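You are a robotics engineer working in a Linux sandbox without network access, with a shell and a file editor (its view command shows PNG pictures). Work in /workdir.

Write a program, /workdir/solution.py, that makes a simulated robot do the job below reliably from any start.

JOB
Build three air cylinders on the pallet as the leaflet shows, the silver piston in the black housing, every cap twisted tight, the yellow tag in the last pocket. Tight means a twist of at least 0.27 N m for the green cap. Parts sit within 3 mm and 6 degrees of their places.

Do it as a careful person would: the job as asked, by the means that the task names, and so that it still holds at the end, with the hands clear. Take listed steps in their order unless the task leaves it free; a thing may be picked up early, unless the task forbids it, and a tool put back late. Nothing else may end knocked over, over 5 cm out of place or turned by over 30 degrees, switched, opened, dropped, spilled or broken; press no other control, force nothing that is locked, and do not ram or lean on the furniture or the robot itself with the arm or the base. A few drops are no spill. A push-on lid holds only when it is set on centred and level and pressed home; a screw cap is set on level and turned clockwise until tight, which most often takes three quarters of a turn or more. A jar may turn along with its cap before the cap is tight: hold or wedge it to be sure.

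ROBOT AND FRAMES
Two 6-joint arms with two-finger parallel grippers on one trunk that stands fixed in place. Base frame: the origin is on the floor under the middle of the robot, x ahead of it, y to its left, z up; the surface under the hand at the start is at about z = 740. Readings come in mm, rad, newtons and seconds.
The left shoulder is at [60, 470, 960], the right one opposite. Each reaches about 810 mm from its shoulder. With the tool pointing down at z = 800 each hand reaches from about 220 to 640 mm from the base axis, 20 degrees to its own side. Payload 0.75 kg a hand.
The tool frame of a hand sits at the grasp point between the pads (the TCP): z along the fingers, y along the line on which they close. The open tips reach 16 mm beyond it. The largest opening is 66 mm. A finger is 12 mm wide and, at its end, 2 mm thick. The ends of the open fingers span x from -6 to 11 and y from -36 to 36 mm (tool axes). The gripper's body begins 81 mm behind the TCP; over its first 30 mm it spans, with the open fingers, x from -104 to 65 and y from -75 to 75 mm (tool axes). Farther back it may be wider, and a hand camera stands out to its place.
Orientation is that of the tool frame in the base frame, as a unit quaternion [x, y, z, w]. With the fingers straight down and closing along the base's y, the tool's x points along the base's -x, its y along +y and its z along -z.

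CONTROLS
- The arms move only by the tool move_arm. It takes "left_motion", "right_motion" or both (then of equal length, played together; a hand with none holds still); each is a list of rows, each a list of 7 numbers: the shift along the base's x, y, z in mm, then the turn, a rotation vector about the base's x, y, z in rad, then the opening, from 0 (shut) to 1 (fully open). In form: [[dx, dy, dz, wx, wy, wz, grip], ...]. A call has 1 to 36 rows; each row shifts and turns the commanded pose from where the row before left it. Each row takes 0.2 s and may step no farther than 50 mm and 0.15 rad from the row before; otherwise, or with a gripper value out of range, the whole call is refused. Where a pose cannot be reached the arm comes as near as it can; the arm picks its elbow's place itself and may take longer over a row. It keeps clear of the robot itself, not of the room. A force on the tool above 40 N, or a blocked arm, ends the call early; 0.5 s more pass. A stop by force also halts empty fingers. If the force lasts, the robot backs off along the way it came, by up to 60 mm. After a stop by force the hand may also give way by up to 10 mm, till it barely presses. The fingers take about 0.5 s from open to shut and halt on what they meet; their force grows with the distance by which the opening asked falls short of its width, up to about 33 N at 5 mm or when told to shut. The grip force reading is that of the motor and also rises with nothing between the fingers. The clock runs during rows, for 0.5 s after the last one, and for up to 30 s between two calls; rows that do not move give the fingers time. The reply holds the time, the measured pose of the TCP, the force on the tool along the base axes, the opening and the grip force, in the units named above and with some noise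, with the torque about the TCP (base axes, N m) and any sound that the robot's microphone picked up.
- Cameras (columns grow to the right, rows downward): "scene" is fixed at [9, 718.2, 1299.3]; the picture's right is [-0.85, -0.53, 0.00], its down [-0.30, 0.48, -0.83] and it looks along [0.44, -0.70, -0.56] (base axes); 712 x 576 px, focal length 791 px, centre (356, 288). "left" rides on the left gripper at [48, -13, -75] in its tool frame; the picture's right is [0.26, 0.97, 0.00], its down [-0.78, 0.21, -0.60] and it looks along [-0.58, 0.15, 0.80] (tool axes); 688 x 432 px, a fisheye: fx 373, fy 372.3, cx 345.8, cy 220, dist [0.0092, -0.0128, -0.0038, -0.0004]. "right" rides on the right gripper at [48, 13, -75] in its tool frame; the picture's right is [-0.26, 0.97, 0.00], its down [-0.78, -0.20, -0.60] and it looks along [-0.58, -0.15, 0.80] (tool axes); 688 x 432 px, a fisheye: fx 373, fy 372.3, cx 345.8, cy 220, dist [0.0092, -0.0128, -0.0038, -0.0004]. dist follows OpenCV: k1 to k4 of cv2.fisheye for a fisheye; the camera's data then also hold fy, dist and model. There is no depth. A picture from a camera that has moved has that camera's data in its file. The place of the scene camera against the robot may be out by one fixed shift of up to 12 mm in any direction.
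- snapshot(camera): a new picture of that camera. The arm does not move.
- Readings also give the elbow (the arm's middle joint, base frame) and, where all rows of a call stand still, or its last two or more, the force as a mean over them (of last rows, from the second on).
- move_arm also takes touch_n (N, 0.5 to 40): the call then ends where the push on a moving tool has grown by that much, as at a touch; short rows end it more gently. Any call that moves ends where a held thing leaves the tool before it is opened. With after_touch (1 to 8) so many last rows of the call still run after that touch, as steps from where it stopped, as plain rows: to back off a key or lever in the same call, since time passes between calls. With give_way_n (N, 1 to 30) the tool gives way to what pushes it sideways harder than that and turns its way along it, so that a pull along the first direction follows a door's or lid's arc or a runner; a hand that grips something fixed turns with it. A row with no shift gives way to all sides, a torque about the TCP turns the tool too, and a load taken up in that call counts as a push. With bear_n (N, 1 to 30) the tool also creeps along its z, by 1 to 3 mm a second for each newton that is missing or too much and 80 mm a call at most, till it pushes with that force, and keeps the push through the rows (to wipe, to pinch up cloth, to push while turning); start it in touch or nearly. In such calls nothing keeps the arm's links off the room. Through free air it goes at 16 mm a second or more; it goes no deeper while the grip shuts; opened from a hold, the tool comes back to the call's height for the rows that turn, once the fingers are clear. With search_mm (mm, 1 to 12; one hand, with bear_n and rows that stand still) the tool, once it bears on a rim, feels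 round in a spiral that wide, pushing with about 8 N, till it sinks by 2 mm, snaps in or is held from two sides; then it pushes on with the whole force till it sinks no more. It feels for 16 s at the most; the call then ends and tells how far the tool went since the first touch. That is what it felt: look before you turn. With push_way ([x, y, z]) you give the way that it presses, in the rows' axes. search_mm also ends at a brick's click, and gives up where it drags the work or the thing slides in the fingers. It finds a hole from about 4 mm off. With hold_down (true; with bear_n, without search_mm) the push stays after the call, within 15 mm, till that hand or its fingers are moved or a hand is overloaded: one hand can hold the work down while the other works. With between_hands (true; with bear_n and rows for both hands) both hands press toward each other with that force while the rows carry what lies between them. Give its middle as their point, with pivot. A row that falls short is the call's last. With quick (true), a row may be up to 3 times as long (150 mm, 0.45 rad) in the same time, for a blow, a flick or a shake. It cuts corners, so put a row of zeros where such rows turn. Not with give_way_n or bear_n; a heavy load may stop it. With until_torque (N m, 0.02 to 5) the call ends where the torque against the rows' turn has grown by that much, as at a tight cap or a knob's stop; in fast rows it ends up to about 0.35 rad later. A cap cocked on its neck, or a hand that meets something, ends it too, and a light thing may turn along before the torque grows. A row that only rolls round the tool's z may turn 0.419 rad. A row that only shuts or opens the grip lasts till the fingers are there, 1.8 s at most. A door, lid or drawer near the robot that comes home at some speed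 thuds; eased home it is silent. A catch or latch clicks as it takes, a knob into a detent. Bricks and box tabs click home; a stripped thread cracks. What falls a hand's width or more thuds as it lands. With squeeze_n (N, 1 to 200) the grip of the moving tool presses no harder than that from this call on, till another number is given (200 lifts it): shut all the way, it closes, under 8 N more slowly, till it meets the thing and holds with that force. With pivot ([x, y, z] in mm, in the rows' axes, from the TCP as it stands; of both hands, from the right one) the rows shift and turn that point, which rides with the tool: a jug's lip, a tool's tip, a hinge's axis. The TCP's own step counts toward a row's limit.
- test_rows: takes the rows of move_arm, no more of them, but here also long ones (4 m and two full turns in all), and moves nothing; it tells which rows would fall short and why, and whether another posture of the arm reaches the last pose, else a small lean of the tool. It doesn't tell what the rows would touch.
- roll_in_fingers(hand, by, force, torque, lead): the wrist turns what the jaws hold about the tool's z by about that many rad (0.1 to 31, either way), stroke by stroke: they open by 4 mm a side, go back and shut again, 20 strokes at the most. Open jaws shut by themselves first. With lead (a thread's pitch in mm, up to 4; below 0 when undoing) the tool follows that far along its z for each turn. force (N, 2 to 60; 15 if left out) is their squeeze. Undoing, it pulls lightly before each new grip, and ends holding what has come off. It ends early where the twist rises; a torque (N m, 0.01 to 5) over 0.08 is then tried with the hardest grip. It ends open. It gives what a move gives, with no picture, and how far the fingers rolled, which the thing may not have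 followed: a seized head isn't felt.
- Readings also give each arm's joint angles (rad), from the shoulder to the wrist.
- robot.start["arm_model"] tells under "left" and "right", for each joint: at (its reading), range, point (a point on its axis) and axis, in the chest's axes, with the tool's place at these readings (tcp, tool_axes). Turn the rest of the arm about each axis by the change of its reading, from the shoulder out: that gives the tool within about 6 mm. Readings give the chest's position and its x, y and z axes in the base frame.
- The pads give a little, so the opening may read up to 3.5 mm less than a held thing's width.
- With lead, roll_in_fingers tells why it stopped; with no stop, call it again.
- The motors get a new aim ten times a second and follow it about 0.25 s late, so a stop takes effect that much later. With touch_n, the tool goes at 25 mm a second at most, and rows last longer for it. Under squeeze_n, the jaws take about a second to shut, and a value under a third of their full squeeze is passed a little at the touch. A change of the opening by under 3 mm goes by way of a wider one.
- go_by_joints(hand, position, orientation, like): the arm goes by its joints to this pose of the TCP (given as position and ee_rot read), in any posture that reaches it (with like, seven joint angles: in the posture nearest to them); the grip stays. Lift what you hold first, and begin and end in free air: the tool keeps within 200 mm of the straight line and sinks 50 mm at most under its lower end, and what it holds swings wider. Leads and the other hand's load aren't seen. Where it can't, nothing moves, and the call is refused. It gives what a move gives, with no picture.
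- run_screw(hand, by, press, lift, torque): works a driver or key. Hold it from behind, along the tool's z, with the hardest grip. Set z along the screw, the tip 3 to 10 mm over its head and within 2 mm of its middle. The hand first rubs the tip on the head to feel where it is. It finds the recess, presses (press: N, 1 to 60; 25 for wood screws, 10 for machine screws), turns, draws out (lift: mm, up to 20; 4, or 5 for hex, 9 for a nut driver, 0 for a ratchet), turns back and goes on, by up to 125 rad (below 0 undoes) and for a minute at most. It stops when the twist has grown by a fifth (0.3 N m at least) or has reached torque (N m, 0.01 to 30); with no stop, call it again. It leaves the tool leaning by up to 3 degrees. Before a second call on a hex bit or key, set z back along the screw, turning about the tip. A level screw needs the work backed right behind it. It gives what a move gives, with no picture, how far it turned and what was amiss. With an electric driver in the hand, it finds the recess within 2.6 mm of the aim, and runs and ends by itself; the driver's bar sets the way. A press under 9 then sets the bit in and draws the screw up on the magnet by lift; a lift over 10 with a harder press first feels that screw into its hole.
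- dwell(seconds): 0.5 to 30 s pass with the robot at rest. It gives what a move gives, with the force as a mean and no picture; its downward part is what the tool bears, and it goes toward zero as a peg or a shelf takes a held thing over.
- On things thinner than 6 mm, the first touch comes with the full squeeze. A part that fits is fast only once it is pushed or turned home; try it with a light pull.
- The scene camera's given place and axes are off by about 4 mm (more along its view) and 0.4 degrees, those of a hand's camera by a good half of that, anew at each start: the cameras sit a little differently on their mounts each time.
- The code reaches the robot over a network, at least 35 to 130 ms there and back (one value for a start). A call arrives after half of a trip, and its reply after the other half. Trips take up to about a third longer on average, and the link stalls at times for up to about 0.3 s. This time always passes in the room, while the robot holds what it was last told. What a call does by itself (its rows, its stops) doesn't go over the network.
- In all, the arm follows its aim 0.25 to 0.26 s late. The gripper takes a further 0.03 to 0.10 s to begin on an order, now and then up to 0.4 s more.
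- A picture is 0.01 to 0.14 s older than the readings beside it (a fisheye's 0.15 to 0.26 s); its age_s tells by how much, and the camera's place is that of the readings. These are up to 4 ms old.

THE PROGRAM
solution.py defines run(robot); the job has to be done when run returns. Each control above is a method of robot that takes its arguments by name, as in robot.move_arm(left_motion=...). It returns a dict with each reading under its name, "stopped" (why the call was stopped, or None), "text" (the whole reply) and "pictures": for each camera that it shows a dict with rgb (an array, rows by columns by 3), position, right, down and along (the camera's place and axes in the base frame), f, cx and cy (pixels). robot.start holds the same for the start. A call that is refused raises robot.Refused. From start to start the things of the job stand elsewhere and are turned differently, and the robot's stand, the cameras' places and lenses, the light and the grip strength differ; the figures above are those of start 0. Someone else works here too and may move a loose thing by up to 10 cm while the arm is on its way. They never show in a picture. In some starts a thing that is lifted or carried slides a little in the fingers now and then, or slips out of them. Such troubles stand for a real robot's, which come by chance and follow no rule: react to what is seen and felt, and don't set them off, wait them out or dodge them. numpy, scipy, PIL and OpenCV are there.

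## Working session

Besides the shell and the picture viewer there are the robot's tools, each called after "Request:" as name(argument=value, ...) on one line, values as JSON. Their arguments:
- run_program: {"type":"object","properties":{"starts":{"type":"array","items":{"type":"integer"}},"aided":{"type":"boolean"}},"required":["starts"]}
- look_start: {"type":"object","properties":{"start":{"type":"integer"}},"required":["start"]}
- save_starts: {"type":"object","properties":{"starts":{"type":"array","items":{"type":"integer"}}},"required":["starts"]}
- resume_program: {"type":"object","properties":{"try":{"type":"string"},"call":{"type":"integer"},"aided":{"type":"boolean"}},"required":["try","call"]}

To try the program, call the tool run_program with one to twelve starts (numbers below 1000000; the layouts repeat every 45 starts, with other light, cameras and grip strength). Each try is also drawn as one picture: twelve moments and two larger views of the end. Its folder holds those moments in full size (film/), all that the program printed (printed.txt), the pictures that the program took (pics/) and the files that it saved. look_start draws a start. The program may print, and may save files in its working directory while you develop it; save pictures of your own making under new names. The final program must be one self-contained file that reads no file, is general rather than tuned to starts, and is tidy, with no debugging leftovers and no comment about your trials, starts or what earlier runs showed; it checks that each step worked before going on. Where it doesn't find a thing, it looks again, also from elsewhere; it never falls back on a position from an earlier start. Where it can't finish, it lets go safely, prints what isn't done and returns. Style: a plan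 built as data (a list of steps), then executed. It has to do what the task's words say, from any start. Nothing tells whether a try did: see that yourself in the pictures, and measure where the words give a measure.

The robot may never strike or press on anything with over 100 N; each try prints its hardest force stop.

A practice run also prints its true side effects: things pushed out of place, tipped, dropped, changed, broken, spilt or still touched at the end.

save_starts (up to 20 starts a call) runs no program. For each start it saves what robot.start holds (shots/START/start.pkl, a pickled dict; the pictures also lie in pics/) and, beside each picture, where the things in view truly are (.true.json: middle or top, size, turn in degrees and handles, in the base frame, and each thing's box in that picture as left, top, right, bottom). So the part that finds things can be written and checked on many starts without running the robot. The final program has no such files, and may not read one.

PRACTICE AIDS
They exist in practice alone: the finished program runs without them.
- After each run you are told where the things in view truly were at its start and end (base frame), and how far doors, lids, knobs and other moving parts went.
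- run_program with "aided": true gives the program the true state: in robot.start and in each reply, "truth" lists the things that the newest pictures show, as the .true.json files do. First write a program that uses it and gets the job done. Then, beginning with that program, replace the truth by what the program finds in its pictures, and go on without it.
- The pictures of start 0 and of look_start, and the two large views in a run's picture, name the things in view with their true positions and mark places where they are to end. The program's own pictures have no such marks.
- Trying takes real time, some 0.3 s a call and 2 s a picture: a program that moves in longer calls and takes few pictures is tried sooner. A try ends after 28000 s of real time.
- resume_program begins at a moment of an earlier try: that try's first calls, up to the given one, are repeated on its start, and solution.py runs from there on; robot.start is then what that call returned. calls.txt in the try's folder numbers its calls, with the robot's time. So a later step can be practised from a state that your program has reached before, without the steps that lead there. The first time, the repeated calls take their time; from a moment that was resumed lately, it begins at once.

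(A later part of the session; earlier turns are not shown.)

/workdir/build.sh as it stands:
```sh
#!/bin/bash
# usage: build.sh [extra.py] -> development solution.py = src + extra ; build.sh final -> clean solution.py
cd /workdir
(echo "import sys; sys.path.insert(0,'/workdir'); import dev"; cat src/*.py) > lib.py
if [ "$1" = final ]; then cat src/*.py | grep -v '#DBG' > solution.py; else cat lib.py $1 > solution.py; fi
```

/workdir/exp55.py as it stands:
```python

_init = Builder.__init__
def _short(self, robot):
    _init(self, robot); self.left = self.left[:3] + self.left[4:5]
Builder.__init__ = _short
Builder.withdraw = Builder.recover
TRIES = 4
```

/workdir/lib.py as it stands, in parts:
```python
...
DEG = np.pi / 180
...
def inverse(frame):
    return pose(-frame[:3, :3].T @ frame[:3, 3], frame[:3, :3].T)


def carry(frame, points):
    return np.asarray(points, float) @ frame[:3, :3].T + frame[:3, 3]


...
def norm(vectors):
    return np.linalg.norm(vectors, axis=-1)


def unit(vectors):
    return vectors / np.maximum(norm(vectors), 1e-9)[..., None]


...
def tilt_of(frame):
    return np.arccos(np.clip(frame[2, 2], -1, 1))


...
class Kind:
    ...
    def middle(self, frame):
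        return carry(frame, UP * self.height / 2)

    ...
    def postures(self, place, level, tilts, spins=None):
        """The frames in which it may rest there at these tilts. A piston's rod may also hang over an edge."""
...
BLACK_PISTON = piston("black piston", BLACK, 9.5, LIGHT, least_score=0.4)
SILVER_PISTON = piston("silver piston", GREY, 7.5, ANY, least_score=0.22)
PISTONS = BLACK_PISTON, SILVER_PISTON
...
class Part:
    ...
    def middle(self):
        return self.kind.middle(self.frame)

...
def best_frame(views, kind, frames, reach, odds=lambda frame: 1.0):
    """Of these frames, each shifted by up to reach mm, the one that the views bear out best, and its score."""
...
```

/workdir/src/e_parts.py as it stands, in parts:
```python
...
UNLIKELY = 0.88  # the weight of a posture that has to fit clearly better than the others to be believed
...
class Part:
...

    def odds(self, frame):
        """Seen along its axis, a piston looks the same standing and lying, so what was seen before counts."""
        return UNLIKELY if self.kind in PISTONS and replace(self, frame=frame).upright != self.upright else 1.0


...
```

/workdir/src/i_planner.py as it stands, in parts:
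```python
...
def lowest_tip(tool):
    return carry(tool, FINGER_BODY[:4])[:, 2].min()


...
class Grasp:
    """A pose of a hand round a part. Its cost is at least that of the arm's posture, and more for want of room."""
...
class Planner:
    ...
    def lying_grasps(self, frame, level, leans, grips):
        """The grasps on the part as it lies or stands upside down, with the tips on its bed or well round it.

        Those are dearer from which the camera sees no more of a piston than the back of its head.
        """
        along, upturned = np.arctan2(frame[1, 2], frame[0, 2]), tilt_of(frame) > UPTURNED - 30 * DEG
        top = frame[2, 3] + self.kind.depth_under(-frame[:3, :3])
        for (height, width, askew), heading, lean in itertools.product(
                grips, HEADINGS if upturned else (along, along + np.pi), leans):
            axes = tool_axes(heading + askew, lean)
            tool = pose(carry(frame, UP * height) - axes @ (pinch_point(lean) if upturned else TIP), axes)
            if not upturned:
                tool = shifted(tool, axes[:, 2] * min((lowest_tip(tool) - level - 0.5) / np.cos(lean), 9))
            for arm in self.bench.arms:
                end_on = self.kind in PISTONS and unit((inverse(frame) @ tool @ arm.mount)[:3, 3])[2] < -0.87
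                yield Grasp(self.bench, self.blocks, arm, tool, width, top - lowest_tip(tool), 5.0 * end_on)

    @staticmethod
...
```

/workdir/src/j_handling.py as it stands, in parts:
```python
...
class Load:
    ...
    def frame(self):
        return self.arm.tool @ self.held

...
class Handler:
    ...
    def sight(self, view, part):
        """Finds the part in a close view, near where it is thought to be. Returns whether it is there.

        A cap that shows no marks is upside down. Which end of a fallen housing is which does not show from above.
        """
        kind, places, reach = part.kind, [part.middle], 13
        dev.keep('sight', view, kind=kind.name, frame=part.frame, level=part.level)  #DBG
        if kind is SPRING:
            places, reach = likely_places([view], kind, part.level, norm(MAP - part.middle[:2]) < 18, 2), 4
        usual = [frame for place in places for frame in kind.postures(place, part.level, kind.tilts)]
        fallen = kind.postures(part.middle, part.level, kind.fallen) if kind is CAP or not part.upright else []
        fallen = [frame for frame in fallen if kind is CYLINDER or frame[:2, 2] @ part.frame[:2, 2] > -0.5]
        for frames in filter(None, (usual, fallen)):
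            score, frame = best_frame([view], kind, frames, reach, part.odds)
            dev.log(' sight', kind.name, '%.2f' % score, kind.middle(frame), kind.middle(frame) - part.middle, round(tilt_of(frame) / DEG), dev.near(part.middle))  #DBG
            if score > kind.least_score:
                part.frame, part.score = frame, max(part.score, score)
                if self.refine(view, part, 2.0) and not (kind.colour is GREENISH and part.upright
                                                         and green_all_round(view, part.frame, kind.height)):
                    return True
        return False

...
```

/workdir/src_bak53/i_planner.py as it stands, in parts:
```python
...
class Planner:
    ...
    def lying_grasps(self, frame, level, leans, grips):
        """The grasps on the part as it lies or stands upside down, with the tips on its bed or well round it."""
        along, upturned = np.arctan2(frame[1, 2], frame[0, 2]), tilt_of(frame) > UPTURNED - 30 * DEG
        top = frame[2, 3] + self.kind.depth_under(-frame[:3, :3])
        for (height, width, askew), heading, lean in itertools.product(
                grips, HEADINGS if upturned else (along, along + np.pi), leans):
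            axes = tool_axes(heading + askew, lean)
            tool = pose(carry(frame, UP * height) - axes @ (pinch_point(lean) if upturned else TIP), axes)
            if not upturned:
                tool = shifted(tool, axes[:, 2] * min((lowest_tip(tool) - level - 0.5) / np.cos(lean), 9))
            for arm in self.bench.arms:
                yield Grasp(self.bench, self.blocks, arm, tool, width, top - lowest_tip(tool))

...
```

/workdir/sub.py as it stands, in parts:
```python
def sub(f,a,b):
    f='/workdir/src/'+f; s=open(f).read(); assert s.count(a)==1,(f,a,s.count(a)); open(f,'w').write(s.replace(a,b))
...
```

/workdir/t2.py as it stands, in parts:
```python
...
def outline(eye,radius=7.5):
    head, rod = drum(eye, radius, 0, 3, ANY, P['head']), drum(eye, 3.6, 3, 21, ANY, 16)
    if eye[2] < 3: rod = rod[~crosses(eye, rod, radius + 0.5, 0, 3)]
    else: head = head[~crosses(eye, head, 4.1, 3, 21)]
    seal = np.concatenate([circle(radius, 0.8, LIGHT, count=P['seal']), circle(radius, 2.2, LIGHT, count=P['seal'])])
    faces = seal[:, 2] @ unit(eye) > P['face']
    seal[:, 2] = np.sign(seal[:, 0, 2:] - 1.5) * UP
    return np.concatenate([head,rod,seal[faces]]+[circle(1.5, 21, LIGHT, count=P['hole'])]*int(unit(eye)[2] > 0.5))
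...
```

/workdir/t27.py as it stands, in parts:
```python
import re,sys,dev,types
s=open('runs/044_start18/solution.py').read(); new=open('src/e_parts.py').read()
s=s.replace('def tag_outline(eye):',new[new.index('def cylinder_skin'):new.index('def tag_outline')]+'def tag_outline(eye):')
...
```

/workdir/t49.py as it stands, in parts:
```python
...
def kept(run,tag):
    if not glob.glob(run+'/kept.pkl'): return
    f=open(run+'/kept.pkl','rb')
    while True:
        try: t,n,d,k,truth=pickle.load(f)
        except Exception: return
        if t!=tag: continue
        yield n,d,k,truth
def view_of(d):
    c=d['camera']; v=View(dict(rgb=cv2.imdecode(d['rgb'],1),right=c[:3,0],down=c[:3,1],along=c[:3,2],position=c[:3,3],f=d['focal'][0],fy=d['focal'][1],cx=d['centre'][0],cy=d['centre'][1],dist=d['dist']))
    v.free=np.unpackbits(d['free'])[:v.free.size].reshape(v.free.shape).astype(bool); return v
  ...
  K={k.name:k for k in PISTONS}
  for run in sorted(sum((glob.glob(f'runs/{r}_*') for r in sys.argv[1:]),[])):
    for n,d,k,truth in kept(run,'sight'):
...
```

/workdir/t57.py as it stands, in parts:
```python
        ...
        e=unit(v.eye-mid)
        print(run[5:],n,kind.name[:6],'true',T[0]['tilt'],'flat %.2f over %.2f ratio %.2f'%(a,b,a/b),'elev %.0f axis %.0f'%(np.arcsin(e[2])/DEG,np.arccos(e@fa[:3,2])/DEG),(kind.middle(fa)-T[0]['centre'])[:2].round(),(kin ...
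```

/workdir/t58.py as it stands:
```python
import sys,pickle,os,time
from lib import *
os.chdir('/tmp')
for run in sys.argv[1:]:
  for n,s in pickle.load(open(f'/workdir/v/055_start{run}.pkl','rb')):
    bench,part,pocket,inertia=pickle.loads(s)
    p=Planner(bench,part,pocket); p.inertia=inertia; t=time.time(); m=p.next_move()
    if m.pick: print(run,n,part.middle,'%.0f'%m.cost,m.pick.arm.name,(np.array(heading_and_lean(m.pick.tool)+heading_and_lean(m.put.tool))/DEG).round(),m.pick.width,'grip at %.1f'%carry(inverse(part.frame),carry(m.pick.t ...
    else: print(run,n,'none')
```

```bash
cd /workdir; for s in 49 139 88 178 223 1033 268 313; do echo "## $s"; sed -n '/===== fit the silver piston/,$p' runs/056_start$s/log.txt | grep -v "pocket None\|lined\|sunk\|check\|RESULT\|^loose\|  pocket\|refine\|=====" | awk '/plan silver.*None/{exit} {print}' | sed 's/silver piston//g; s/  */ /g' | cut -c1-100; done
```

```text
## 49
121 plan 27.2 right [-90. -20. -60. -20.] [294. 93. 740.]
 sight 0.36 [473.6 -55.45 745.74] [-0.81 -1.62 2.74] 102 [473, -59, 746] y173.0 t102
124 plan 13.0 right [ 85.73 50. -60. -40. ] [294. 93. 740.]
 sight 0.37 [474.78 -45.19 745.74] [1.62 9.75 0.19] 102 [473, -59, 746] y173.0 t102
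126 plan 29.3 right [75.17 10. 90. 10. ] [294. 93. 740.]
 sight 0.45 [472.99 -56.31 745.74] [ -2.44 -12.19 -0.03] 102 [473, -59, 746] y173.0 t102
128 plan 20.9 right [ 86.12 50. -60. -40. ] [294. 93. 740.]
 sight 0.36 [475.34 -45.44 743. ] [ 2.18 10.4 -2.79] 118 [473, -59, 746] y173.0 t102
134 pick error [-0.03 1.52 -0.3 ] opening 29.8
135 shut 14.3 [5.06 0.03 9.15]
 held 8 15 [-0.16 1.95 0.22 -0.62 0.01 -0.49] [4.89 1.98 9.37]
140 set down [ 0.34 1.64 -1.06] tilt 119 [-2.6 -7.9 5.1]
145 plan 16.1 left [-89.38 40. -60. -40. ] [240. 111. 740.]
 sight 0.43 [276.28 145.25 743. ] [ 0.26 -8.77 -2.74] 118 [282, 144, 746] y-171.0 t102
148 plan 25.5 left [-104.71 0. -60. 0. ] [294. 93. 740.]
 sight 0.42 [280.9 145.02 745.74] [4.88 0.81 2.69] 102 [282, 144, 746] y-171.0 t102
150 plan 15.9 right [103.09 40. -60. -40. ] [294. 93. 740.]
 sight 0.57 [279.82 143.56 745.74] [-0.81 -1.62 0.27] 102 [282, 144, 746] y-171.0 t102
164 pick error [ 0.93 0.07 -0.4 ] opening 22.9
165 shut 6.7 [-9.22 -0.54 21.16]
 held 12 12 [-1.87 -0.38 -1.58 0.05 -0.33 -0.1 ] [-11.09 -0.91 19.58]
170 set down [1.87 1.46 0.37] tilt 23 [ -6.8 -11.3 7.7]
## 139
94 plan 26.7 right [-90. -20. -60. -20.] [294. 93. 740.]
 sight 0.35 [473.89 -55.32 745.74] [ 0. -2.44 2.74] 102 [473, -59, 746] y173.0 t102
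97 plan 13.1 right [ 86.44 50. -60. -40. ] [294. 93. 740.]
 sight 0.38 [472.64 -45.08 745.74] [-0.81 9.75 0.36] 102 [473, -59, 746] y173.0 t102
99 plan 29.3 right [89.42 10. 90. 10. ] [294. 93. 740.]
 sight 0.50 [474.27 -56.8 745.74] [ 0.81 -12.19 -0.03] 102 [473, -59, 746] y173.0 t102
101 plan 20.6 right [ 86.24 40. -60. -40. ] [294. 93. 740.]
 sight 0.50 [472.94 -57.24 745.74] [-0.81 -0.81 -0.21] 102 [473, -59, 746] y173.0 t102
110 pick error [-0.19 0.56 -0.44] opening 24.5
111 shut 6.5 [-8.17 0.09 20.57]
 held 11 15 [-0.97 0.12 -0.8 -0. 0.6 0.12] [-9.13 0.2 19.77]
116 set down [-0.47 1.03 1.74] tilt 22 [ -7.7 -11.8 8. ]
## 88
145 plan 66.5 right [90. 20. 60. 20.] [303. 66. 740.]
 sight 0.43 [461.83 -87.1 745.74] [-0.81 -1.62 0. ] 102 [463, -86, 746] y134.0 t102
155 pick error [ 0.57 -0.77 -0.33] opening 31.5
156 shut 13.9 [ 6.08 -0.1 9.11]
 held 35 45 [-1. -0.33 0.17 -0. 1.23 -0.13] [ 5.08 -0.43 9.28]
161 set down [ 0.05 1.39 -0.63] tilt 105 [-3.1 -8.9 5.8]
166 plan 13.5 right [150.68 40. -60. -40. ] [267. -42. 740.]
 sight 0.53 [268.43 -39.45 745.74] [1.62 2.44 0. ] 102 [268, -40, 746] y16.0 t102
173 pick error [ 0.05 -0.39 1.11] opening 28.1
174 shut 6.5 [-8.83 -0.34 21.92]
 held 11 13 [-0.94 -0.15 -0.76 -0.04 0.52 -0.12] [-9.77 -0.48 21.15]
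179 set down [1.2 1.56 2.06] tilt 19 [-4.8 -7.3 10.6]
## 178
117 plan 34.2 right [-90. 0. 90. 0.] [ 474. -195. 740.]
 sight 0.30 [462.28 -87.16 745.74] [-1.62 -1.62 0. ] 102 [463, -86, 746] y134.0 t102
120 plan 56.4 right [ 90.89 10. -30. 10. ] [267. -42. 740.]
 sight 0.44 [463.06 -87.44 745.74] [ 0. 0. -0.33] 102 [463, -86, 746] y134.0 t102
127 pick error [ 0.53 -0.32 0.47] opening 31.7
128 shut 13.8 [ 7.54 -0.03 9.68]
 held 30 39 [-1.11 -0.33 0.19 0.01 0.09 0.06] [ 6.43 -0.36 9.87]
133 set down [ 0.41 2.15 -0.9 ] tilt 104 [-4.2 -9.3 8.2]
138 plan 13.5 right [150.08 40. -60. -40. ] [267. -42. 740.]
 sight 0.52 [266.04 -36.23 745.74] [-0.81 5.69 0. ] 102 [266, -39, 746] y14.0 t102
147 pick error [-0.09 -0.09 0.53] opening 27.9
148 shut 6.4 [-7.82 -0.29 21.77]
 held 4 4 [-3.41 -0.15 -2.82 0.02 -0.35 0.11] [-11.23 -0.44 18.95]
153 set down [0.4 2.58 2.38] tilt 20 [-5.4 -8.6 11.5]
## 223
130 plan 84.4 right [-90. 0. 150. -0.] [258. -33. 740.]
 sight 0.31 [461.89 -87.82 745.74] [-1.62 -0.81 0. ] 102 [463, -86, 746] y134.0 t102
139 pick error [0.28 2.24 0.96] opening 31.7
140 shut 14.0 [-3.18 0.07 10.11]
 held 31 52 [-0.03 0.2 -0. -0. -0.15 -0.35] [-3.21 0.27 10.11]
146 set down [-1.34 2.35 -0.45] tilt 100 [-0.4 -0.9 6.7]
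151 plan 13.5 right [150.76 40. -60. -40. ] [258. -33. 740.]
 sight 0.57 [256.56 -29.85 745.74] [-1.62 3.25 0. ] 102 [255, -29, 746] y15.0 t102
159 pick error [-0.41 -1.14 0.39] opening 28.1
160 shut 6.5 [-7.72 -0.54 22.7 ]
 held 17 20 [-0.67 -0.57 -0.55 0.03 -0.32 -0.17] [-8.39 -1.11 22.15]
165 set down [2.75 1.41 0.92] tilt 20 [-3.3 -6.5 9.9]
## 1033
98 plan 34.3 right [-90. 0. 150. -0.] [267. -42. 740.]
 sight 0.35 [461.88 -87.07 745.74] [-1.62 -0.81 0. ] 102 [463, -86, 746] y134.0 t102
101 plan 34.0 right [ 89.9 10. -30. 10. ] [267. -42. 740.]
 sight 0.51 [462.33 -87.92 745.74] [ 0. -0.81 -0.39] 102 [463, -86, 746] y134.0 t102
110 pick error [-0.8 0.25 0.16] opening 31.6
111 shut 14.1 [ 7.88 -0.05 9.41]
 held 26 34 [-0.84 -0.07 0.16 -0.14 -0.45 -0.74] [ 7.05 -0.12 9.57]
116 set down [-0.18 1.7 -0.55] tilt 104 [-4.3 -8.5 7.9]
121 plan 13.5 right [151.03 40. -60. -40. ] [267. -42. 740.]
 sight 0.53 [264.43 -38.68 745.74] [-2.44 3.25 0. ] 102 [266, -39, 746] y16.0 t102
128 pick error [-0.4 -1.03 0.51] opening 27.9
129 shut 6.5 [-7.7 -0.14 21.48]
 held 12 17 [-0.67 -0.09 -0.55 -0.02 -0.15 -0.11] [-8.36 -0.24 20.93]
134 set down [0.73 1.82 1.36] tilt 19 [-3.8 -7.8 10.2]
## 268
98 plan 37.5 right [90. 10. 90. 10.] [303. 3. 740.]
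 sight 0.49 [461.89 -87.01 745.74] [-1.62 0. 0. ] 102 [463, -86, 746] y134.0 t102
110 pick error [-0.43 -0.03 0.49] opening 31.9
111 shut 14.0 [6.99 0.29 9.62]
 held 27 36 [-0.48 -0.52 0.07 -0.19 0.47 -0.98] [ 6.51 -0.23 9.69]
116 set down [ 1.68 0.91 -0.85] tilt 103 [-3.7 -7. 5.2]
121 plan 14.6 left [-90.62 50. 60. -40. ] [303. 66. 740.]
 sight 0.48 [301.63 -8.36 743. ] [ -1.36 -11.21 -2.74] 118 [304, 3, 746] y135.0 t102
124 plan 24.3 left [-105.34 0. 30. 0. ] [258. -33. 740.]
 sight 0.34 [305.26 3.26 743. ] [ 4.06 11.99 -0.03] 118 [304, 3, 746] y135.0 t102
133 pick error [-0.76 -0.62 -1.45] opening 28.5
134 shut 13.8 [ 2.45 -0.11 8.35]
 held 34 53 [-0.34 1.17 0. -0.01 0.12 0.23] [2.11 1.06 8.35]
139 set down [-0.16 -0.75 -2.24] tilt 112 [ 1. -3.3 2.7]
144 plan 13.5 left [-150.87 40. 60. -40. ] [303. 66. 740.]
 sight 0.53 [259.52 -30.26 745.74] [2.44 3.25 0. ] 102 [257, -32, 746] y73.0 t102
151 pick error [ 0.03 0.18 -0.84] opening 26.9
152 shut 6.0 [-8.84 0.02 21.21]
 held 9 10 [-0.82 -0.14 -0.66 -0. 0.52 -0.15] [-9.66 -0.11 20.55]
157 set down [ 0.98 -2.05 2.26] tilt 20 [-7.2 8.5 11.2]
## 313
107 plan 74.3 right [ 90. 10. -30. 10.] [267. -42. 740.]
 sight 0.43 [462.64 -86.98 745.74] [-0.81 0. 0. ] 102 [463, -86, 746] y134.0 t102
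110 plan 84.8 right [-91.17 0. 150. -0. ] [267. -42. 740.]
 sight 0.34 [462.06 -85.93 745.74] [-0.81 1.62 0.35] 102 [463, -86, 746] y134.0 t102
112 plan 48.8 right [ 90.09 10. -30. 10. ] [267. -42. 740.]
 sight 0.47 [462.86 -86.79 745.74] [ 0. -0.81 -0.38] 102 [463, -86, 746] y134.0 t102
119 pick error [0.57 0.28 0.19] opening 31.8
120 shut 13.9 [ 7.65 -0.29 9.46]
 held 25 36 [-1.35 -0.5 0.21 0. 0.62 -0.09] [ 6.29 -0.79 9.67]
125 set down [-0.78 1.14 -1.72] tilt 105 [-2.3 -4.7 6.3]
130 plan 13.5 right [151.75 40. -60. -40. ] [267. -42. 740.]
 sight 0.54 [266.73 -40.23 745.74] [0. 1.62 0. ] 102 [265, -40, 746] y16.0 t102
137 pick error [-0.72 -1.58 0.49] opening 28.2
138 shut 6.2 [-8.33 -0.04 21.46]
 held 8 8 [-2.23 0.19 -1.86 0.02 -0.08 -0.13] [-10.55 0.16 19.6 ]
143 set down [2.58 1.8 1.52] tilt 24 [-4.6 -8.2 11.6]
```

```bash
cd /workdir; cat > t59.py <<'E'
from t49 import *
K={k.name:k for k in PISTONS}
for run in sorted(sum((glob.glob(f'runs/{r}_*') for r in sys.argv[1:]),[])):
    for n,d,k,truth in kept(run,'sight'):
        if k['kind'] not in K: continue
        kind=K[k['kind']]; mid=kind.middle(k['frame'])
        T=[t for t in truth or [] if t['name']==kind.name and norm(np.subtract(t['centre'],mid))<25]
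        if not T or (T[0]['tilt']<30 and tilt_of(k['frame'])<.5): continue
        v=view_of(d)
        fr=kind.postures(mid,k['level'],kind.tilts)
        e=unit(v.eye-mid)
        G=[[f for f in fr if (e@f[:3,2]<-0.87)==s] for s in (False,True)]
        if not G[1] or not G[0]: continue
        (a,fa),(b,fb)=[best_frame([v],kind,g,13) for g in G]
        N=lambda f:len(kind.outline(carry(inverse(f),v.eye)))
        print(run[5:],n,kind.name[:6],'true',T[0]['tilt'],'elev %.0f'%(np.arcsin(e[2])/DEG),'| side %.2f n%d prior %.1f'%(a,N(fa),fa[:3,2]@k['frame'][:3,2]),(kind.middle(fa)-T[0]['centre'])[:2].round(),'| end %.2f n%d prior %.1f'%(b,N(fb),fb[:3,2]@k['frame'][:3,2]),(kind.middle(fb)-T[0]['centre'])[:2].round(),'ratio %.2f'%(a/b))
E
export OMP_NUM_THREADS=1; (python t59.py 055 056 > /tmp/a.txt & python t59.py 050 051 053 045 043 > /tmp/b.txt; wait); cat /tmp/a.txt /tmp/b.txt
```

```text
055_start109 146 silver true 102 elev 36 | side 0.27 n104 prior 1.0 [-3.  5.] | end 0.25 n41 prior -0.3 [11.  0.] ratio 1.08
055_start109 167 silver true 102 elev 34 | side 0.46 n120 prior 1.0 [-5.  2.] | end 0.39 n34 prior -0.8 [-9. -5.] ratio 1.16
055_start133 104 silver true 102 elev 37 | side 0.20 n72 prior 1.0 [-2. -4.] | end 0.28 n44 prior 1.0 [ 1. -1.] ratio 0.71
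055_start133 128 silver true 102 elev 35 | side 0.55 n122 prior 1.0 [1. 2.] | end 0.33 n34 prior -0.8 [-8.  7.] ratio 1.66
055_start139 104 silver true 102 elev 26 | side 0.30 n117 prior 1.0 [-1.  0.] | end 0.39 n34 prior -0.9 [-1. 12.] ratio 0.77
055_start139 108 silver true 102 elev 26 | side 0.33 n115 prior 1.0 [-1.  2.] | end 0.43 n34 prior -0.7 [ 1. 13.] ratio 0.78
055_start139 128 silver true 102 elev 36 | side 0.26 n81 prior -0.5 [4. 7.] | end 0.50 n34 prior -0.8 [-1.  2.] ratio 0.51
055_start178 106 silver true 102 elev 36 | side 0.18 n70 prior 0.8 [-2. -3.] | end 0.30 n42 prior 1.0 [2. 1.] ratio 0.60
055_start178 128 silver true 102 elev 35 | side 0.47 n120 prior 1.0 [0. 3.] | end 0.36 n41 prior -0.9 [-8.  7.] ratio 1.33
055_start223 112 silver true 102 elev 46 | side 0.29 n80 prior 1.0 [-2. -1.] | end 0.22 n38 prior 1.0 [1. 5.] ratio 1.34
055_start223 188 silver true 102 elev 55 | side 0.31 n88 prior 1.0 [ 0. -1.] | end 0.20 n66 prior 1.0 [ 1. -3.] ratio 1.58
055_start49 108 silver true 102 elev 27 | side 0.28 n82 prior -0.7 [-4. 12.] | end 0.35 n34 prior -0.7 [ 2. 12.] ratio 0.81
055_start49 112 silver true 102 elev 28 | side 0.32 n116 prior 1.0 [-0.  2.] | end 0.37 n34 prior -0.8 [-0. 13.] ratio 0.87
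055_start49 131 silver true 102 elev 35 | side 0.29 n73 prior -0.8 [1. 1.] | end 0.52 n34 prior -0.8 [-3. -1.] ratio 0.57
055_start49 155 silver true 102 elev 35 | side 0.50 n122 prior 1.0 [-2.  1.] | end 0.41 n41 prior -0.9 [-4. 10.] ratio 1.21
055_start64 136 silver true 102 elev 36 | side 0.27 n107 prior 1.0 [-5.  6.] | end 0.25 n34 prior -0.1 [4. 2.] ratio 1.10
055_start64 142 silver true 102 elev 35 | side 0.31 n104 prior 1.0 [-2.  5.] | end 0.25 n34 prior 0.0 [3. 5.] ratio 1.25
055_start64 162 silver true 102 elev 35 | side 0.50 n124 prior 1.0 [-1.  4.] | end 0.40 n34 prior -0.8 [-4. -4.] ratio 1.28
055_start88 133 silver true 102 elev 35 | side 0.54 n122 prior 1.0 [1. 2.] | end 0.33 n41 prior -0.9 [-6.  6.] ratio 1.64
055_start94 106 silver true 102 elev 27 | side 0.29 n116 prior 1.0 [1. 2.] | end 0.35 n34 prior -0.8 [ 1. 13.] ratio 0.85
055_start94 110 silver true 102 elev 28 | side 0.33 n116 prior 1.0 [1. 3.] | end 0.35 n34 prior -0.8 [ 2. 14.] ratio 0.96
055_start94 112 silver true 102 elev 44 | side 0.44 n126 prior -0.8 [1. 3.] | end 0.34 n38 prior 1.0 [-1. 10.] ratio 1.27
056_start1033 123 silver true 102 elev 35 | side 0.53 n120 prior 1.0 [-2.  0.] | end 0.34 n34 prior -0.8 [-8.  6.] ratio 1.58
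056_start139 99 silver true 102 elev 26 | side 0.32 n117 prior 1.0 [-0.  3.] | end 0.38 n34 prior -0.9 [-0. 14.] ratio 0.84
056_start139 103 silver true 102 elev 35 | side 0.50 n122 prior 1.0 [-0.  2.] | end 0.34 n41 prior -0.9 [ 2. 11.] ratio 1.45
056_start178 140 silver true 102 elev 35 | side 0.52 n120 prior 1.0 [0. 3.] | end 0.34 n40 prior -0.9 [-8.  7.] ratio 1.52
056_start223 153 silver true 102 elev 34 | side 0.57 n120 prior 1.0 [ 2. -1.] | end 0.34 n34 prior -0.8 [-7.  4.] ratio 1.69
056_start268 124 silver true 102 elev 27 | side 0.47 n116 prior 1.0 [-1.  5.] | end 0.48 n35 prior -0.7 [ -2. -11.] ratio 0.99
056_start268 146 silver true 102 elev 36 | side 0.53 n122 prior 1.0 [3. 2.] | end 0.40 n34 prior -0.8 [-6. -3.] ratio 1.34
056_start313 132 silver true 102 elev 35 | side 0.54 n120 prior 1.0 [ 2. -0.] | end 0.33 n41 prior -0.9 [-5.  5.] ratio 1.62
056_start49 126 silver true 102 elev 28 | side 0.35 n116 prior 1.0 [0. 3.] | end 0.37 n36 prior -0.9 [ 2. 14.] ratio 0.94
056_start49 130 silver true 102 elev 27 | side 0.34 n116 prior 1.0 [0. 3.] | end 0.36 n34 prior -0.7 [ 2. 14.] ratio 0.94
056_start49 148 silver true 102 elev 35 | side 0.28 n78 prior -0.5 [ 2. -1.] | end 0.43 n37 prior -0.7 [-6.  1.] ratio 0.64
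056_start49 153 silver true 102 elev 36 | side 0.57 n122 prior 1.0 [-2. -0.] | end 0.42 n34 prior -0.7 [-3.  8.] ratio 1.37
056_start88 148 silver true 102 elev 53 | side 0.44 n88 prior 1.0 [-1. -1.] | end 0.27 n60 prior 1.0 [-1. -3.] ratio 1.63
056_start88 168 silver true 102 elev 35 | side 0.53 n120 prior 1.0 [0. 1.] | end 0.32 n41 prior -0.9 [-7.  6.] ratio 1.64
043_start25 194 black  true 108 elev 27 | side 0.74 n42 prior 1.0 [4. 2.] | end 0.45 n32 prior -0.8 [ 4. -4.] ratio 1.65
043_start43 150 silver true 102 elev 35 | side 0.52 n120 prior 1.0 [3. 0.] | end 0.36 n34 prior -0.8 [-6.  5.] ratio 1.45
045_start0 143 black  true 124 elev 61 | side 0.62 n50 prior 1.0 [-6. -4.] | end 0.35 n35 prior -0.4 [-2.  1.] ratio 1.74
045_start0 178 black  true 123 elev 28 | side 0.65 n46 prior 1.0 [ -9. -10.] | end 0.40 n32 prior -0.6 [ -9. -10.] ratio 1.63
045_start0 230 black  true 108 elev 36 | side 0.69 n46 prior 1.0 [-2. -1.] | end 0.50 n32 prior -0.8 [-9. 11.] ratio 1.38
045_start34 160 black  true 124 elev 61 | side 0.65 n50 prior 1.0 [ 4. -2.] | end 0.34 n35 prior -0.4 [10.  2.] ratio 1.90
045_start34 197 black  true 123 elev 63 | side 0.66 n50 prior 1.0 [ 4. -3.] | end 0.32 n36 prior -0.3 [ 8. -0.] ratio 2.05
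045_start4 128 silver true 102 elev 27 | side 0.34 n114 prior 1.0 [0. 1.] | end 0.41 n34 prior -0.5 [ 3. 14.] ratio 0.83
045_start4 132 silver true 102 elev 28 | side 0.31 n116 prior 1.0 [-0.  2.] | end 0.38 n34 prior -0.8 [-0. 12.] ratio 0.82
045_start4 214 black  true 109 elev 27 | side 0.65 n44 prior 1.0 [ 0. -1.] | end 0.49 n33 prior -0.5 [3. 5.] ratio 1.32
050_start0 33 black  true 124 elev 58 | side 0.62 n50 prior 1.0 [-5. -3.] | end 0.34 n36 prior -0.3 [-3.  3.] ratio 1.83
050_start0 115 black  true 109 elev 36 | side 0.74 n46 prior 1.0 [-1. -1.] | end 0.49 n32 prior -0.8 [-9. 10.] ratio 1.51
050_start1024 59 black  true 124 elev 37 | side 0.70 n48 prior -0.6 [ 6. -2.] | end 0.34 n32 prior -0.6 [6. 4.] ratio 2.05
050_start1024 78 black  true 109 elev 35 | side 0.74 n44 prior 1.0 [ 5. -2.] | end 0.47 n31 prior -0.8 [17. -5.] ratio 1.58
050_start124 100 black  true 109 elev 35 | side 0.74 n44 prior 1.0 [ 6. -1.] | end 0.47 n32 prior -0.8 [17. -6.] ratio 1.56
050_start169 66 black  true 124 elev 37 | side 0.62 n41 prior -0.6 [ 6. -2.] | end 0.51 n31 prior -0.6 [ 7. -2.] ratio 1.22
050_start169 121 black  true 108 elev 36 | side 0.71 n45 prior 1.0 [6. 0.] | end 0.48 n31 prior -0.8 [18. -6.] ratio 1.49
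050_start34 65 black  true 124 elev 37 | side 0.62 n36 prior -0.6 [ 4. -1.] | end 0.51 n32 prior -0.6 [ 6. -1.] ratio 1.23
050_start34 71 black  true 124 elev 36 | side 0.62 n36 prior -0.6 [ 5. -2.] | end 0.51 n32 prior -0.6 [10.  3.] ratio 1.21
050_start45 73 black  true 109 elev 36 | side 0.75 n45 prior 1.0 [-3. -0.] | end 0.49 n32 prior -0.6 [-11.   9.] ratio 1.53
050_start45 79 black  true 109 elev 36 | side 0.74 n44 prior 1.0 [-3. -1.] | end 0.46 n30 prior -0.5 [-5. 11.] ratio 1.59
050_start45 98 black  true 109 elev 35 | side 0.72 n44 prior 1.0 [-2. -0.] | end 0.47 n31 prior -0.8 [-8.  4.] ratio 1.53
050_start79 95 black  true 108 elev 36 | side 0.74 n46 prior 1.0 [ 6. -1.] | end 0.47 n32 prior -0.6 [17. -5.] ratio 1.59
050_start90 33 black  true 124 elev 58 | side 0.62 n50 prior 1.0 [-7. -4.] | end 0.31 n36 prior -0.3 [-5.  2.] ratio 1.97
051_start0 151 black  true 180 elev 45 | side 0.42 n46 prior -0.3 [-2. -1.] | end 0.45 n29 prior -0.6 [ 6. -9.] ratio 0.92
051_start0 199 black  true 180 elev 36 | side 0.64 n46 prior -0.3 [ 1. -0.] | end 0.43 n31 prior -0.3 [10. -8.] ratio 1.49
051_start0 205 black  true 180 elev 35 | side 0.67 n44 prior -0.3 [ 2. -1.] | end 0.40 n31 prior -0.3 [10. -8.] ratio 1.69
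051_start0 213 black  true 180 elev 36 | side 0.63 n44 prior -0.3 [1. 0.] | end 0.43 n31 prior -0.3 [10. -8.] ratio 1.46
051_start0 217 black  true 180 elev 37 | side 0.59 n46 prior -0.3 [1. 1.] | end 0.46 n30 prior -0.6 [12. -6.] ratio 1.28
051_start0 248 black  true 180 elev 35 | side 0.66 n44 prior -0.3 [ 2. -1.] | end 0.26 n35 prior -0.3 [ 7. -1.] ratio 2.48
051_start0 254 black  true 180 elev 36 | side 0.63 n44 prior -0.3 [1. 0.] | end 0.41 n32 prior -0.3 [10. -7.] ratio 1.53
051_start0 259 black  true 180 elev 36 | side 0.58 n46 prior 1.0 [-7.  3.] | end 0.46 n33 prior -0.7 [ 1. -9.] ratio 1.26
051_start45 123 black  true 180 elev 48 | side 0.41 n46 prior 1.0 [-6.  2.] | end 0.14 n30 prior -0.3 [-5.  4.] ratio 2.91
051_start45 125 black  true 180 elev 27 | side 0.66 n46 prior 1.0 [-14.  11.] | end 0.26 n30 prior -0.7 [-17.  14.] ratio 2.50
051_start45 132 black  true 180 elev 47 | side 0.44 n48 prior -0.6 [-11.  -5.] | end 0.47 n30 prior -0.6 [ 7. -8.] ratio 0.95
051_start45 135 black  true 180 elev 62 | side 0.51 n38 prior 0.9 [ 0. -8.] | end 0.57 n36 prior 1.0 [ 2. -7.] ratio 0.90
051_start45 162 black  true 180 elev 47 | side 0.41 n36 prior -0.6 [ 8. -7.] | end 0.49 n29 prior -0.6 [ 8. -9.] ratio 0.85
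051_start45 165 black  true 180 elev 39 | side 0.51 n44 prior 1.0 [-6.  4.] | end 0.20 n36 prior -0.3 [0. 3.] ratio 2.54
053_start1024 113 black  true 108 elev 27 | side 0.68 n42 prior 1.0 [ 5. -7.] | end 0.47 n32 prior -0.8 [  5. -13.] ratio 1.45
```

```bash
cd /workdir; cat > e.py <<'E'
from sub import *
sub('e_parts.py','''    def odds(self, frame):
        """Seen along its axis, a piston looks the same standing and lying, so what was seen before counts."""
        return UNLIKELY if self.kind in PISTONS and replace(self, frame=frame).upright != self.upright else 1.0
''','''    def odds(self, eye, frame):
        """Seen along its axis, a piston looks much the same whichever way it points, so what was seen before counts."""
        turned = self.kind in PISTONS and frame[:3, 2] @ self.frame[:3, 2] < 0.3
        return UNLIKELY ** (3 if hides_rod(self.kind, frame, eye) else 1) if turned else 1.0


def hides_rod(kind, frame, eye):
    """Whether this is a piston of which the eye sees little more than the back of its head."""
    return kind in PISTONS and unit(carry(inverse(frame), eye))[2] < -0.85
''')
sub('i_planner.py','''        """The grasps on the part as it lies or stands upside down, with the tips on its bed or well round it.

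        Those are dearer from which the camera sees no more of a piston than the back of its head.
        """
''','''        """The grasps on the part as it lies or stands upside down, with the tips on its bed or well round it."""
''')
sub('i_planner.py','''                end_on = self.kind in PISTONS and unit((inverse(frame) @ tool @ arm.mount)[:3, 3])[2] < -0.87
                yield Grasp(self.bench, self.blocks, arm, tool, width, top - lowest_tip(tool), 5.0 * end_on)
''','''                ill_seen = hides_rod(self.kind, frame, (tool @ arm.mount)[:3, 3])
                yield Grasp(self.bench, self.blocks, arm, tool, width, top - lowest_tip(tool), 5.0 * ill_seen)
''')
sub('j_handling.py','''reach, part.odds)''','''reach, functools.partial(part.odds, view.eye))''')
E
python e.py && ./build.sh exp55.py; cat > t60.py <<'E'
from t49 import *
K={k.name:k for k in PISTONS}; tot=0
for run in sorted(sum((glob.glob(f'runs/{r}_*') for r in sys.argv[1:]),[])):
    for n,d,k,truth in kept(run,'sight'):
        if k['kind'] not in K: continue
        kind=K[k['kind']]; mid=kind.middle(k['frame'])
        T=[t for t in truth or [] if t['name']==kind.name and norm(np.subtract(t['centre'],mid))<25]
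        if not T or (T[0]['tilt']<30 and tilt_of(k['frame'])<.5): continue
        v=view_of(d); part=Part(kind,k['frame'],k['level']); tot+=1
        fr=kind.postures(mid,k['level'],kind.tilts)
        a,fa=best_frame([v],kind,fr,13,functools.partial(part.odds,v.eye))
        if fa[:3,2]@k['frame'][:3,2]<0.8 or a<kind.least_score: print(run[5:],n,kind.name[:6],'true',T[0]['tilt'],'%.2f tilt %.0f prior %.1f'%(a,tilt_of(fa)/DEG,fa[:3,2]@k['frame'][:3,2]),(kind.middle(fa)-T[0]['centre'])[:2].round())
print(tot)
E
export OMP_NUM_THREADS=1; (python t60.py 055 056 > /tmp/a.txt & python t60.py 050 053 045 043 > /tmp/b.txt; wait); cat /tmp/a.txt /tmp/b.txt; python t58.py 223 133 | head -20
```

```text
055_start1033 111 silver true 102 0.12 tilt 102 prior -0.4 [ 2. -9.]
055_start139 106 silver true 102 0.42 tilt 102 prior -0.9 [0. 2.]
055_start139 128 silver true 102 0.34 tilt 118 prior -0.8 [-1.  2.]
055_start178 101 silver true 102 0.09 tilt 118 prior -0.5 [  8. -12.]
055_start49 110 silver true 102 0.40 tilt 102 prior -0.7 [-0.  3.]
055_start49 131 silver true 102 0.35 tilt 118 prior -0.8 [-3. -1.]
055_start94 108 silver true 102 0.37 tilt 102 prior -0.8 [1. 2.]
055_start94 112 silver true 102 0.38 tilt 102 prior -0.8 [1. 3.]
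056_start139 101 silver true 102 0.44 tilt 102 prior -0.9 [1. 2.]
056_start268 126 silver true 102 0.30 tilt 118 prior -0.5 [1. 0.]
056_start49 128 silver true 102 0.39 tilt 102 prior -0.9 [-0.  3.]
056_start49 148 silver true 102 0.30 tilt 118 prior -0.7 [-6.  1.]
76
045_start4 130 silver true 102 0.38 tilt 102 prior -0.7 [1. 2.]
050_start1024 59 black  true 124 0.62 tilt 124 prior -0.6 [ 6. -2.]
050_start169 66 black  true 124 0.54 tilt 124 prior -0.6 [ 6. -2.]
050_start34 65 black  true 124 0.55 tilt 124 prior -0.6 [ 4. -1.]
050_start34 71 black  true 124 0.54 tilt 124 prior -0.6 [ 5. -2.]
053_start1024 57 black  true 180 0.61 tilt 0 prior -0.6 [ 4. -2.]
54
223 107 [463.52 -86.26 745.74] 36 right [ 90.  10. -30.  10.] 15.0 grip at 6.2 2.2s
223 110 [462.19 -87.75 745.54] 79 right [ 90.  10. -30.  10.] 15.0 grip at 6.2 1.5s
223 112 [461.74 -87.66 745.7 ] 64 right [ 89.  10. -30.  10.] 15.0 grip at 6.2 1.7s
223 150 [453.45 -89.89 745.74] 118 right [-105.  -20.  -60.  -20.] 7.2 grip at 15.1 1.7s
223 153 [452.16 -89.54 745.48] 112 right [-102.  -20.  -60.  -20.] 7.2 grip at 15.0 1.8s
223 185 [452.46 -90.57 745.74] 101 right [ 75.  20. 120.  20.] 7.2 grip at 15.1 1.8s
223 188 [452.24 -90.41 745.56] 96 right [ 76.  20. 120.  20.] 7.2 grip at 15.0 2.2s
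223 205 [321.04 -60.07 745.74] 14 right [122. -30. 120.  50.] 7.2 grip at 12.8 1.5s
223 207 [319.6  -58.88 745.66] 13 right [120. -30. 120.  50.] 7.2 grip at 12.8 1.4s
133 99 [463.46 -86.24 745.74] 32 right [ 90.  10. -30.  10.] 15.0 grip at 6.2 1.7s
133 102 [462.88 -86.96 745.78] 32 right [ 90.  10. -30.  10.] 15.0 grip at 6.2 1.8s
133 104 [465.75 -90.55 742.99] 192 right [-105.    0.  150.   -0.] 15.0 grip at 6.6 1.8s
133 106 [463.59 -87.14 745.61] 40 right [ 89.  10. -30.  10.] 15.0 grip at 6.2 1.9s
133 108 [463.43 -86.65 745.59] 32 right [ 90.  10. -30.  10.] 15.0 grip at 6.2 1.9s
133 126 [266.88 -41.93 745.74] 14 right [149.  40. -60. -40.] 7.2 grip at 12.7 1.0s
133 128 [265.59 -36.71 745.75] 13 right [152.  40. -60. -40.] 7.2 grip at 12.7 0.8s
```

```bash
cd /workdir; ./build.sh final; cp solution.py final_v4.py; rm -rf src_bak57; cp -r src src_bak57; awk 'length>120' solution.py | wc -l; grep -n "dev\.\|open(" solution.py; python -c "import solution; print(len(solution.PLAN))"; diff final_v3.py solution.py
```

```text
0
16
979c979
<                 lying_grips=((13.5, 7.2, 0), (1.5, 2 * radius, 0), (10.5, 21.5, 90 * DEG)))
---
>                 lying_grips=((13.5, 7.2, 0), (1.5, 2 * radius, 0), (4, 2 * radius, 0), (10.5, 21.5, 90 * DEG)))
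1030,1032c1030,1038
<     def odds(self, frame):
<         """Seen along its axis, a piston looks the same standing and lying, so what was seen before counts."""
<         return UNLIKELY if self.kind in PISTONS and replace(self, frame=frame).upright != self.upright else 1.0
---
>     def odds(self, eye, frame):
>         """Seen along its axis, a piston looks much the same whichever way it points, so what was seen before counts."""
>         turned = self.kind in PISTONS and frame[:3, 2] @ self.frame[:3, 2] < 0.3
>         return UNLIKELY ** (3 if hides_rod(self.kind, frame, eye) else 1) if turned else 1.0
> 
> 
> def hides_rod(kind, frame, eye):
>     """Whether this is a piston of which the eye sees little more than the back of its head."""
>     return kind in PISTONS and unit(carry(inverse(frame), eye))[2] < -0.85
1627a1634
> HOVER = 8.0  # how far above a part the tips are lined up
1690c1697,1698
<         tools = [self.tool, shifted(self.tool, self.drift)] if self.entry else [self.tool]
---
>         shares = (1, 1 + HOVER / self.entry) if self.entry else ()
>         tools = [self.tool] + [shifted(self.tool, share * self.drift) for share in shares]
1694c1702
<         return self.least + (max(7 - room, 0) / 2) ** 2 + 30 * max(0.5 - room, 0) if room > -4 else np.inf
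---
>         return self.least + (max(7 - room, 0) / 2) ** 2 + 30 * max(0.5 - room, 0) if room > -6 else np.inf
1757c1765,1766
<                 yield Grasp(self.bench, self.blocks, arm, tool, width, top - lowest_tip(tool))
---
>                 ill_seen = hides_rod(self.kind, frame, (tool @ arm.mount)[:3, 3])
>                 yield Grasp(self.bench, self.blocks, arm, tool, width, top - lowest_tip(tool), 5.0 * ill_seen)
1768c1777
<         return [replace(pick, extra=self.inertia * min(1.0, swing / (30 * DEG))) for pick, swing in turns]
---
>         return [replace(pick, extra=pick.extra + self.inertia * min(1.0, swing / (30 * DEG))) for pick, swing in turns]
1937c1946
<             score, frame = best_frame([view], kind, frames, reach, part.odds)
---
>             score, frame = best_frame([view], kind, frames, reach, functools.partial(part.odds, view.eye))
1985c1994
<         arm.move(arm.hover(grasp.tool, grasp.entry + 8), step=15, rest=1)
---
>         arm.move(arm.hover(grasp.tool, grasp.entry + HOVER), step=15, rest=1)
2085c2094
<         arm.move(arm.hover(tool, 8), step=10)
---
>         arm.move(arm.hover(tool, HOVER), step=10)
```

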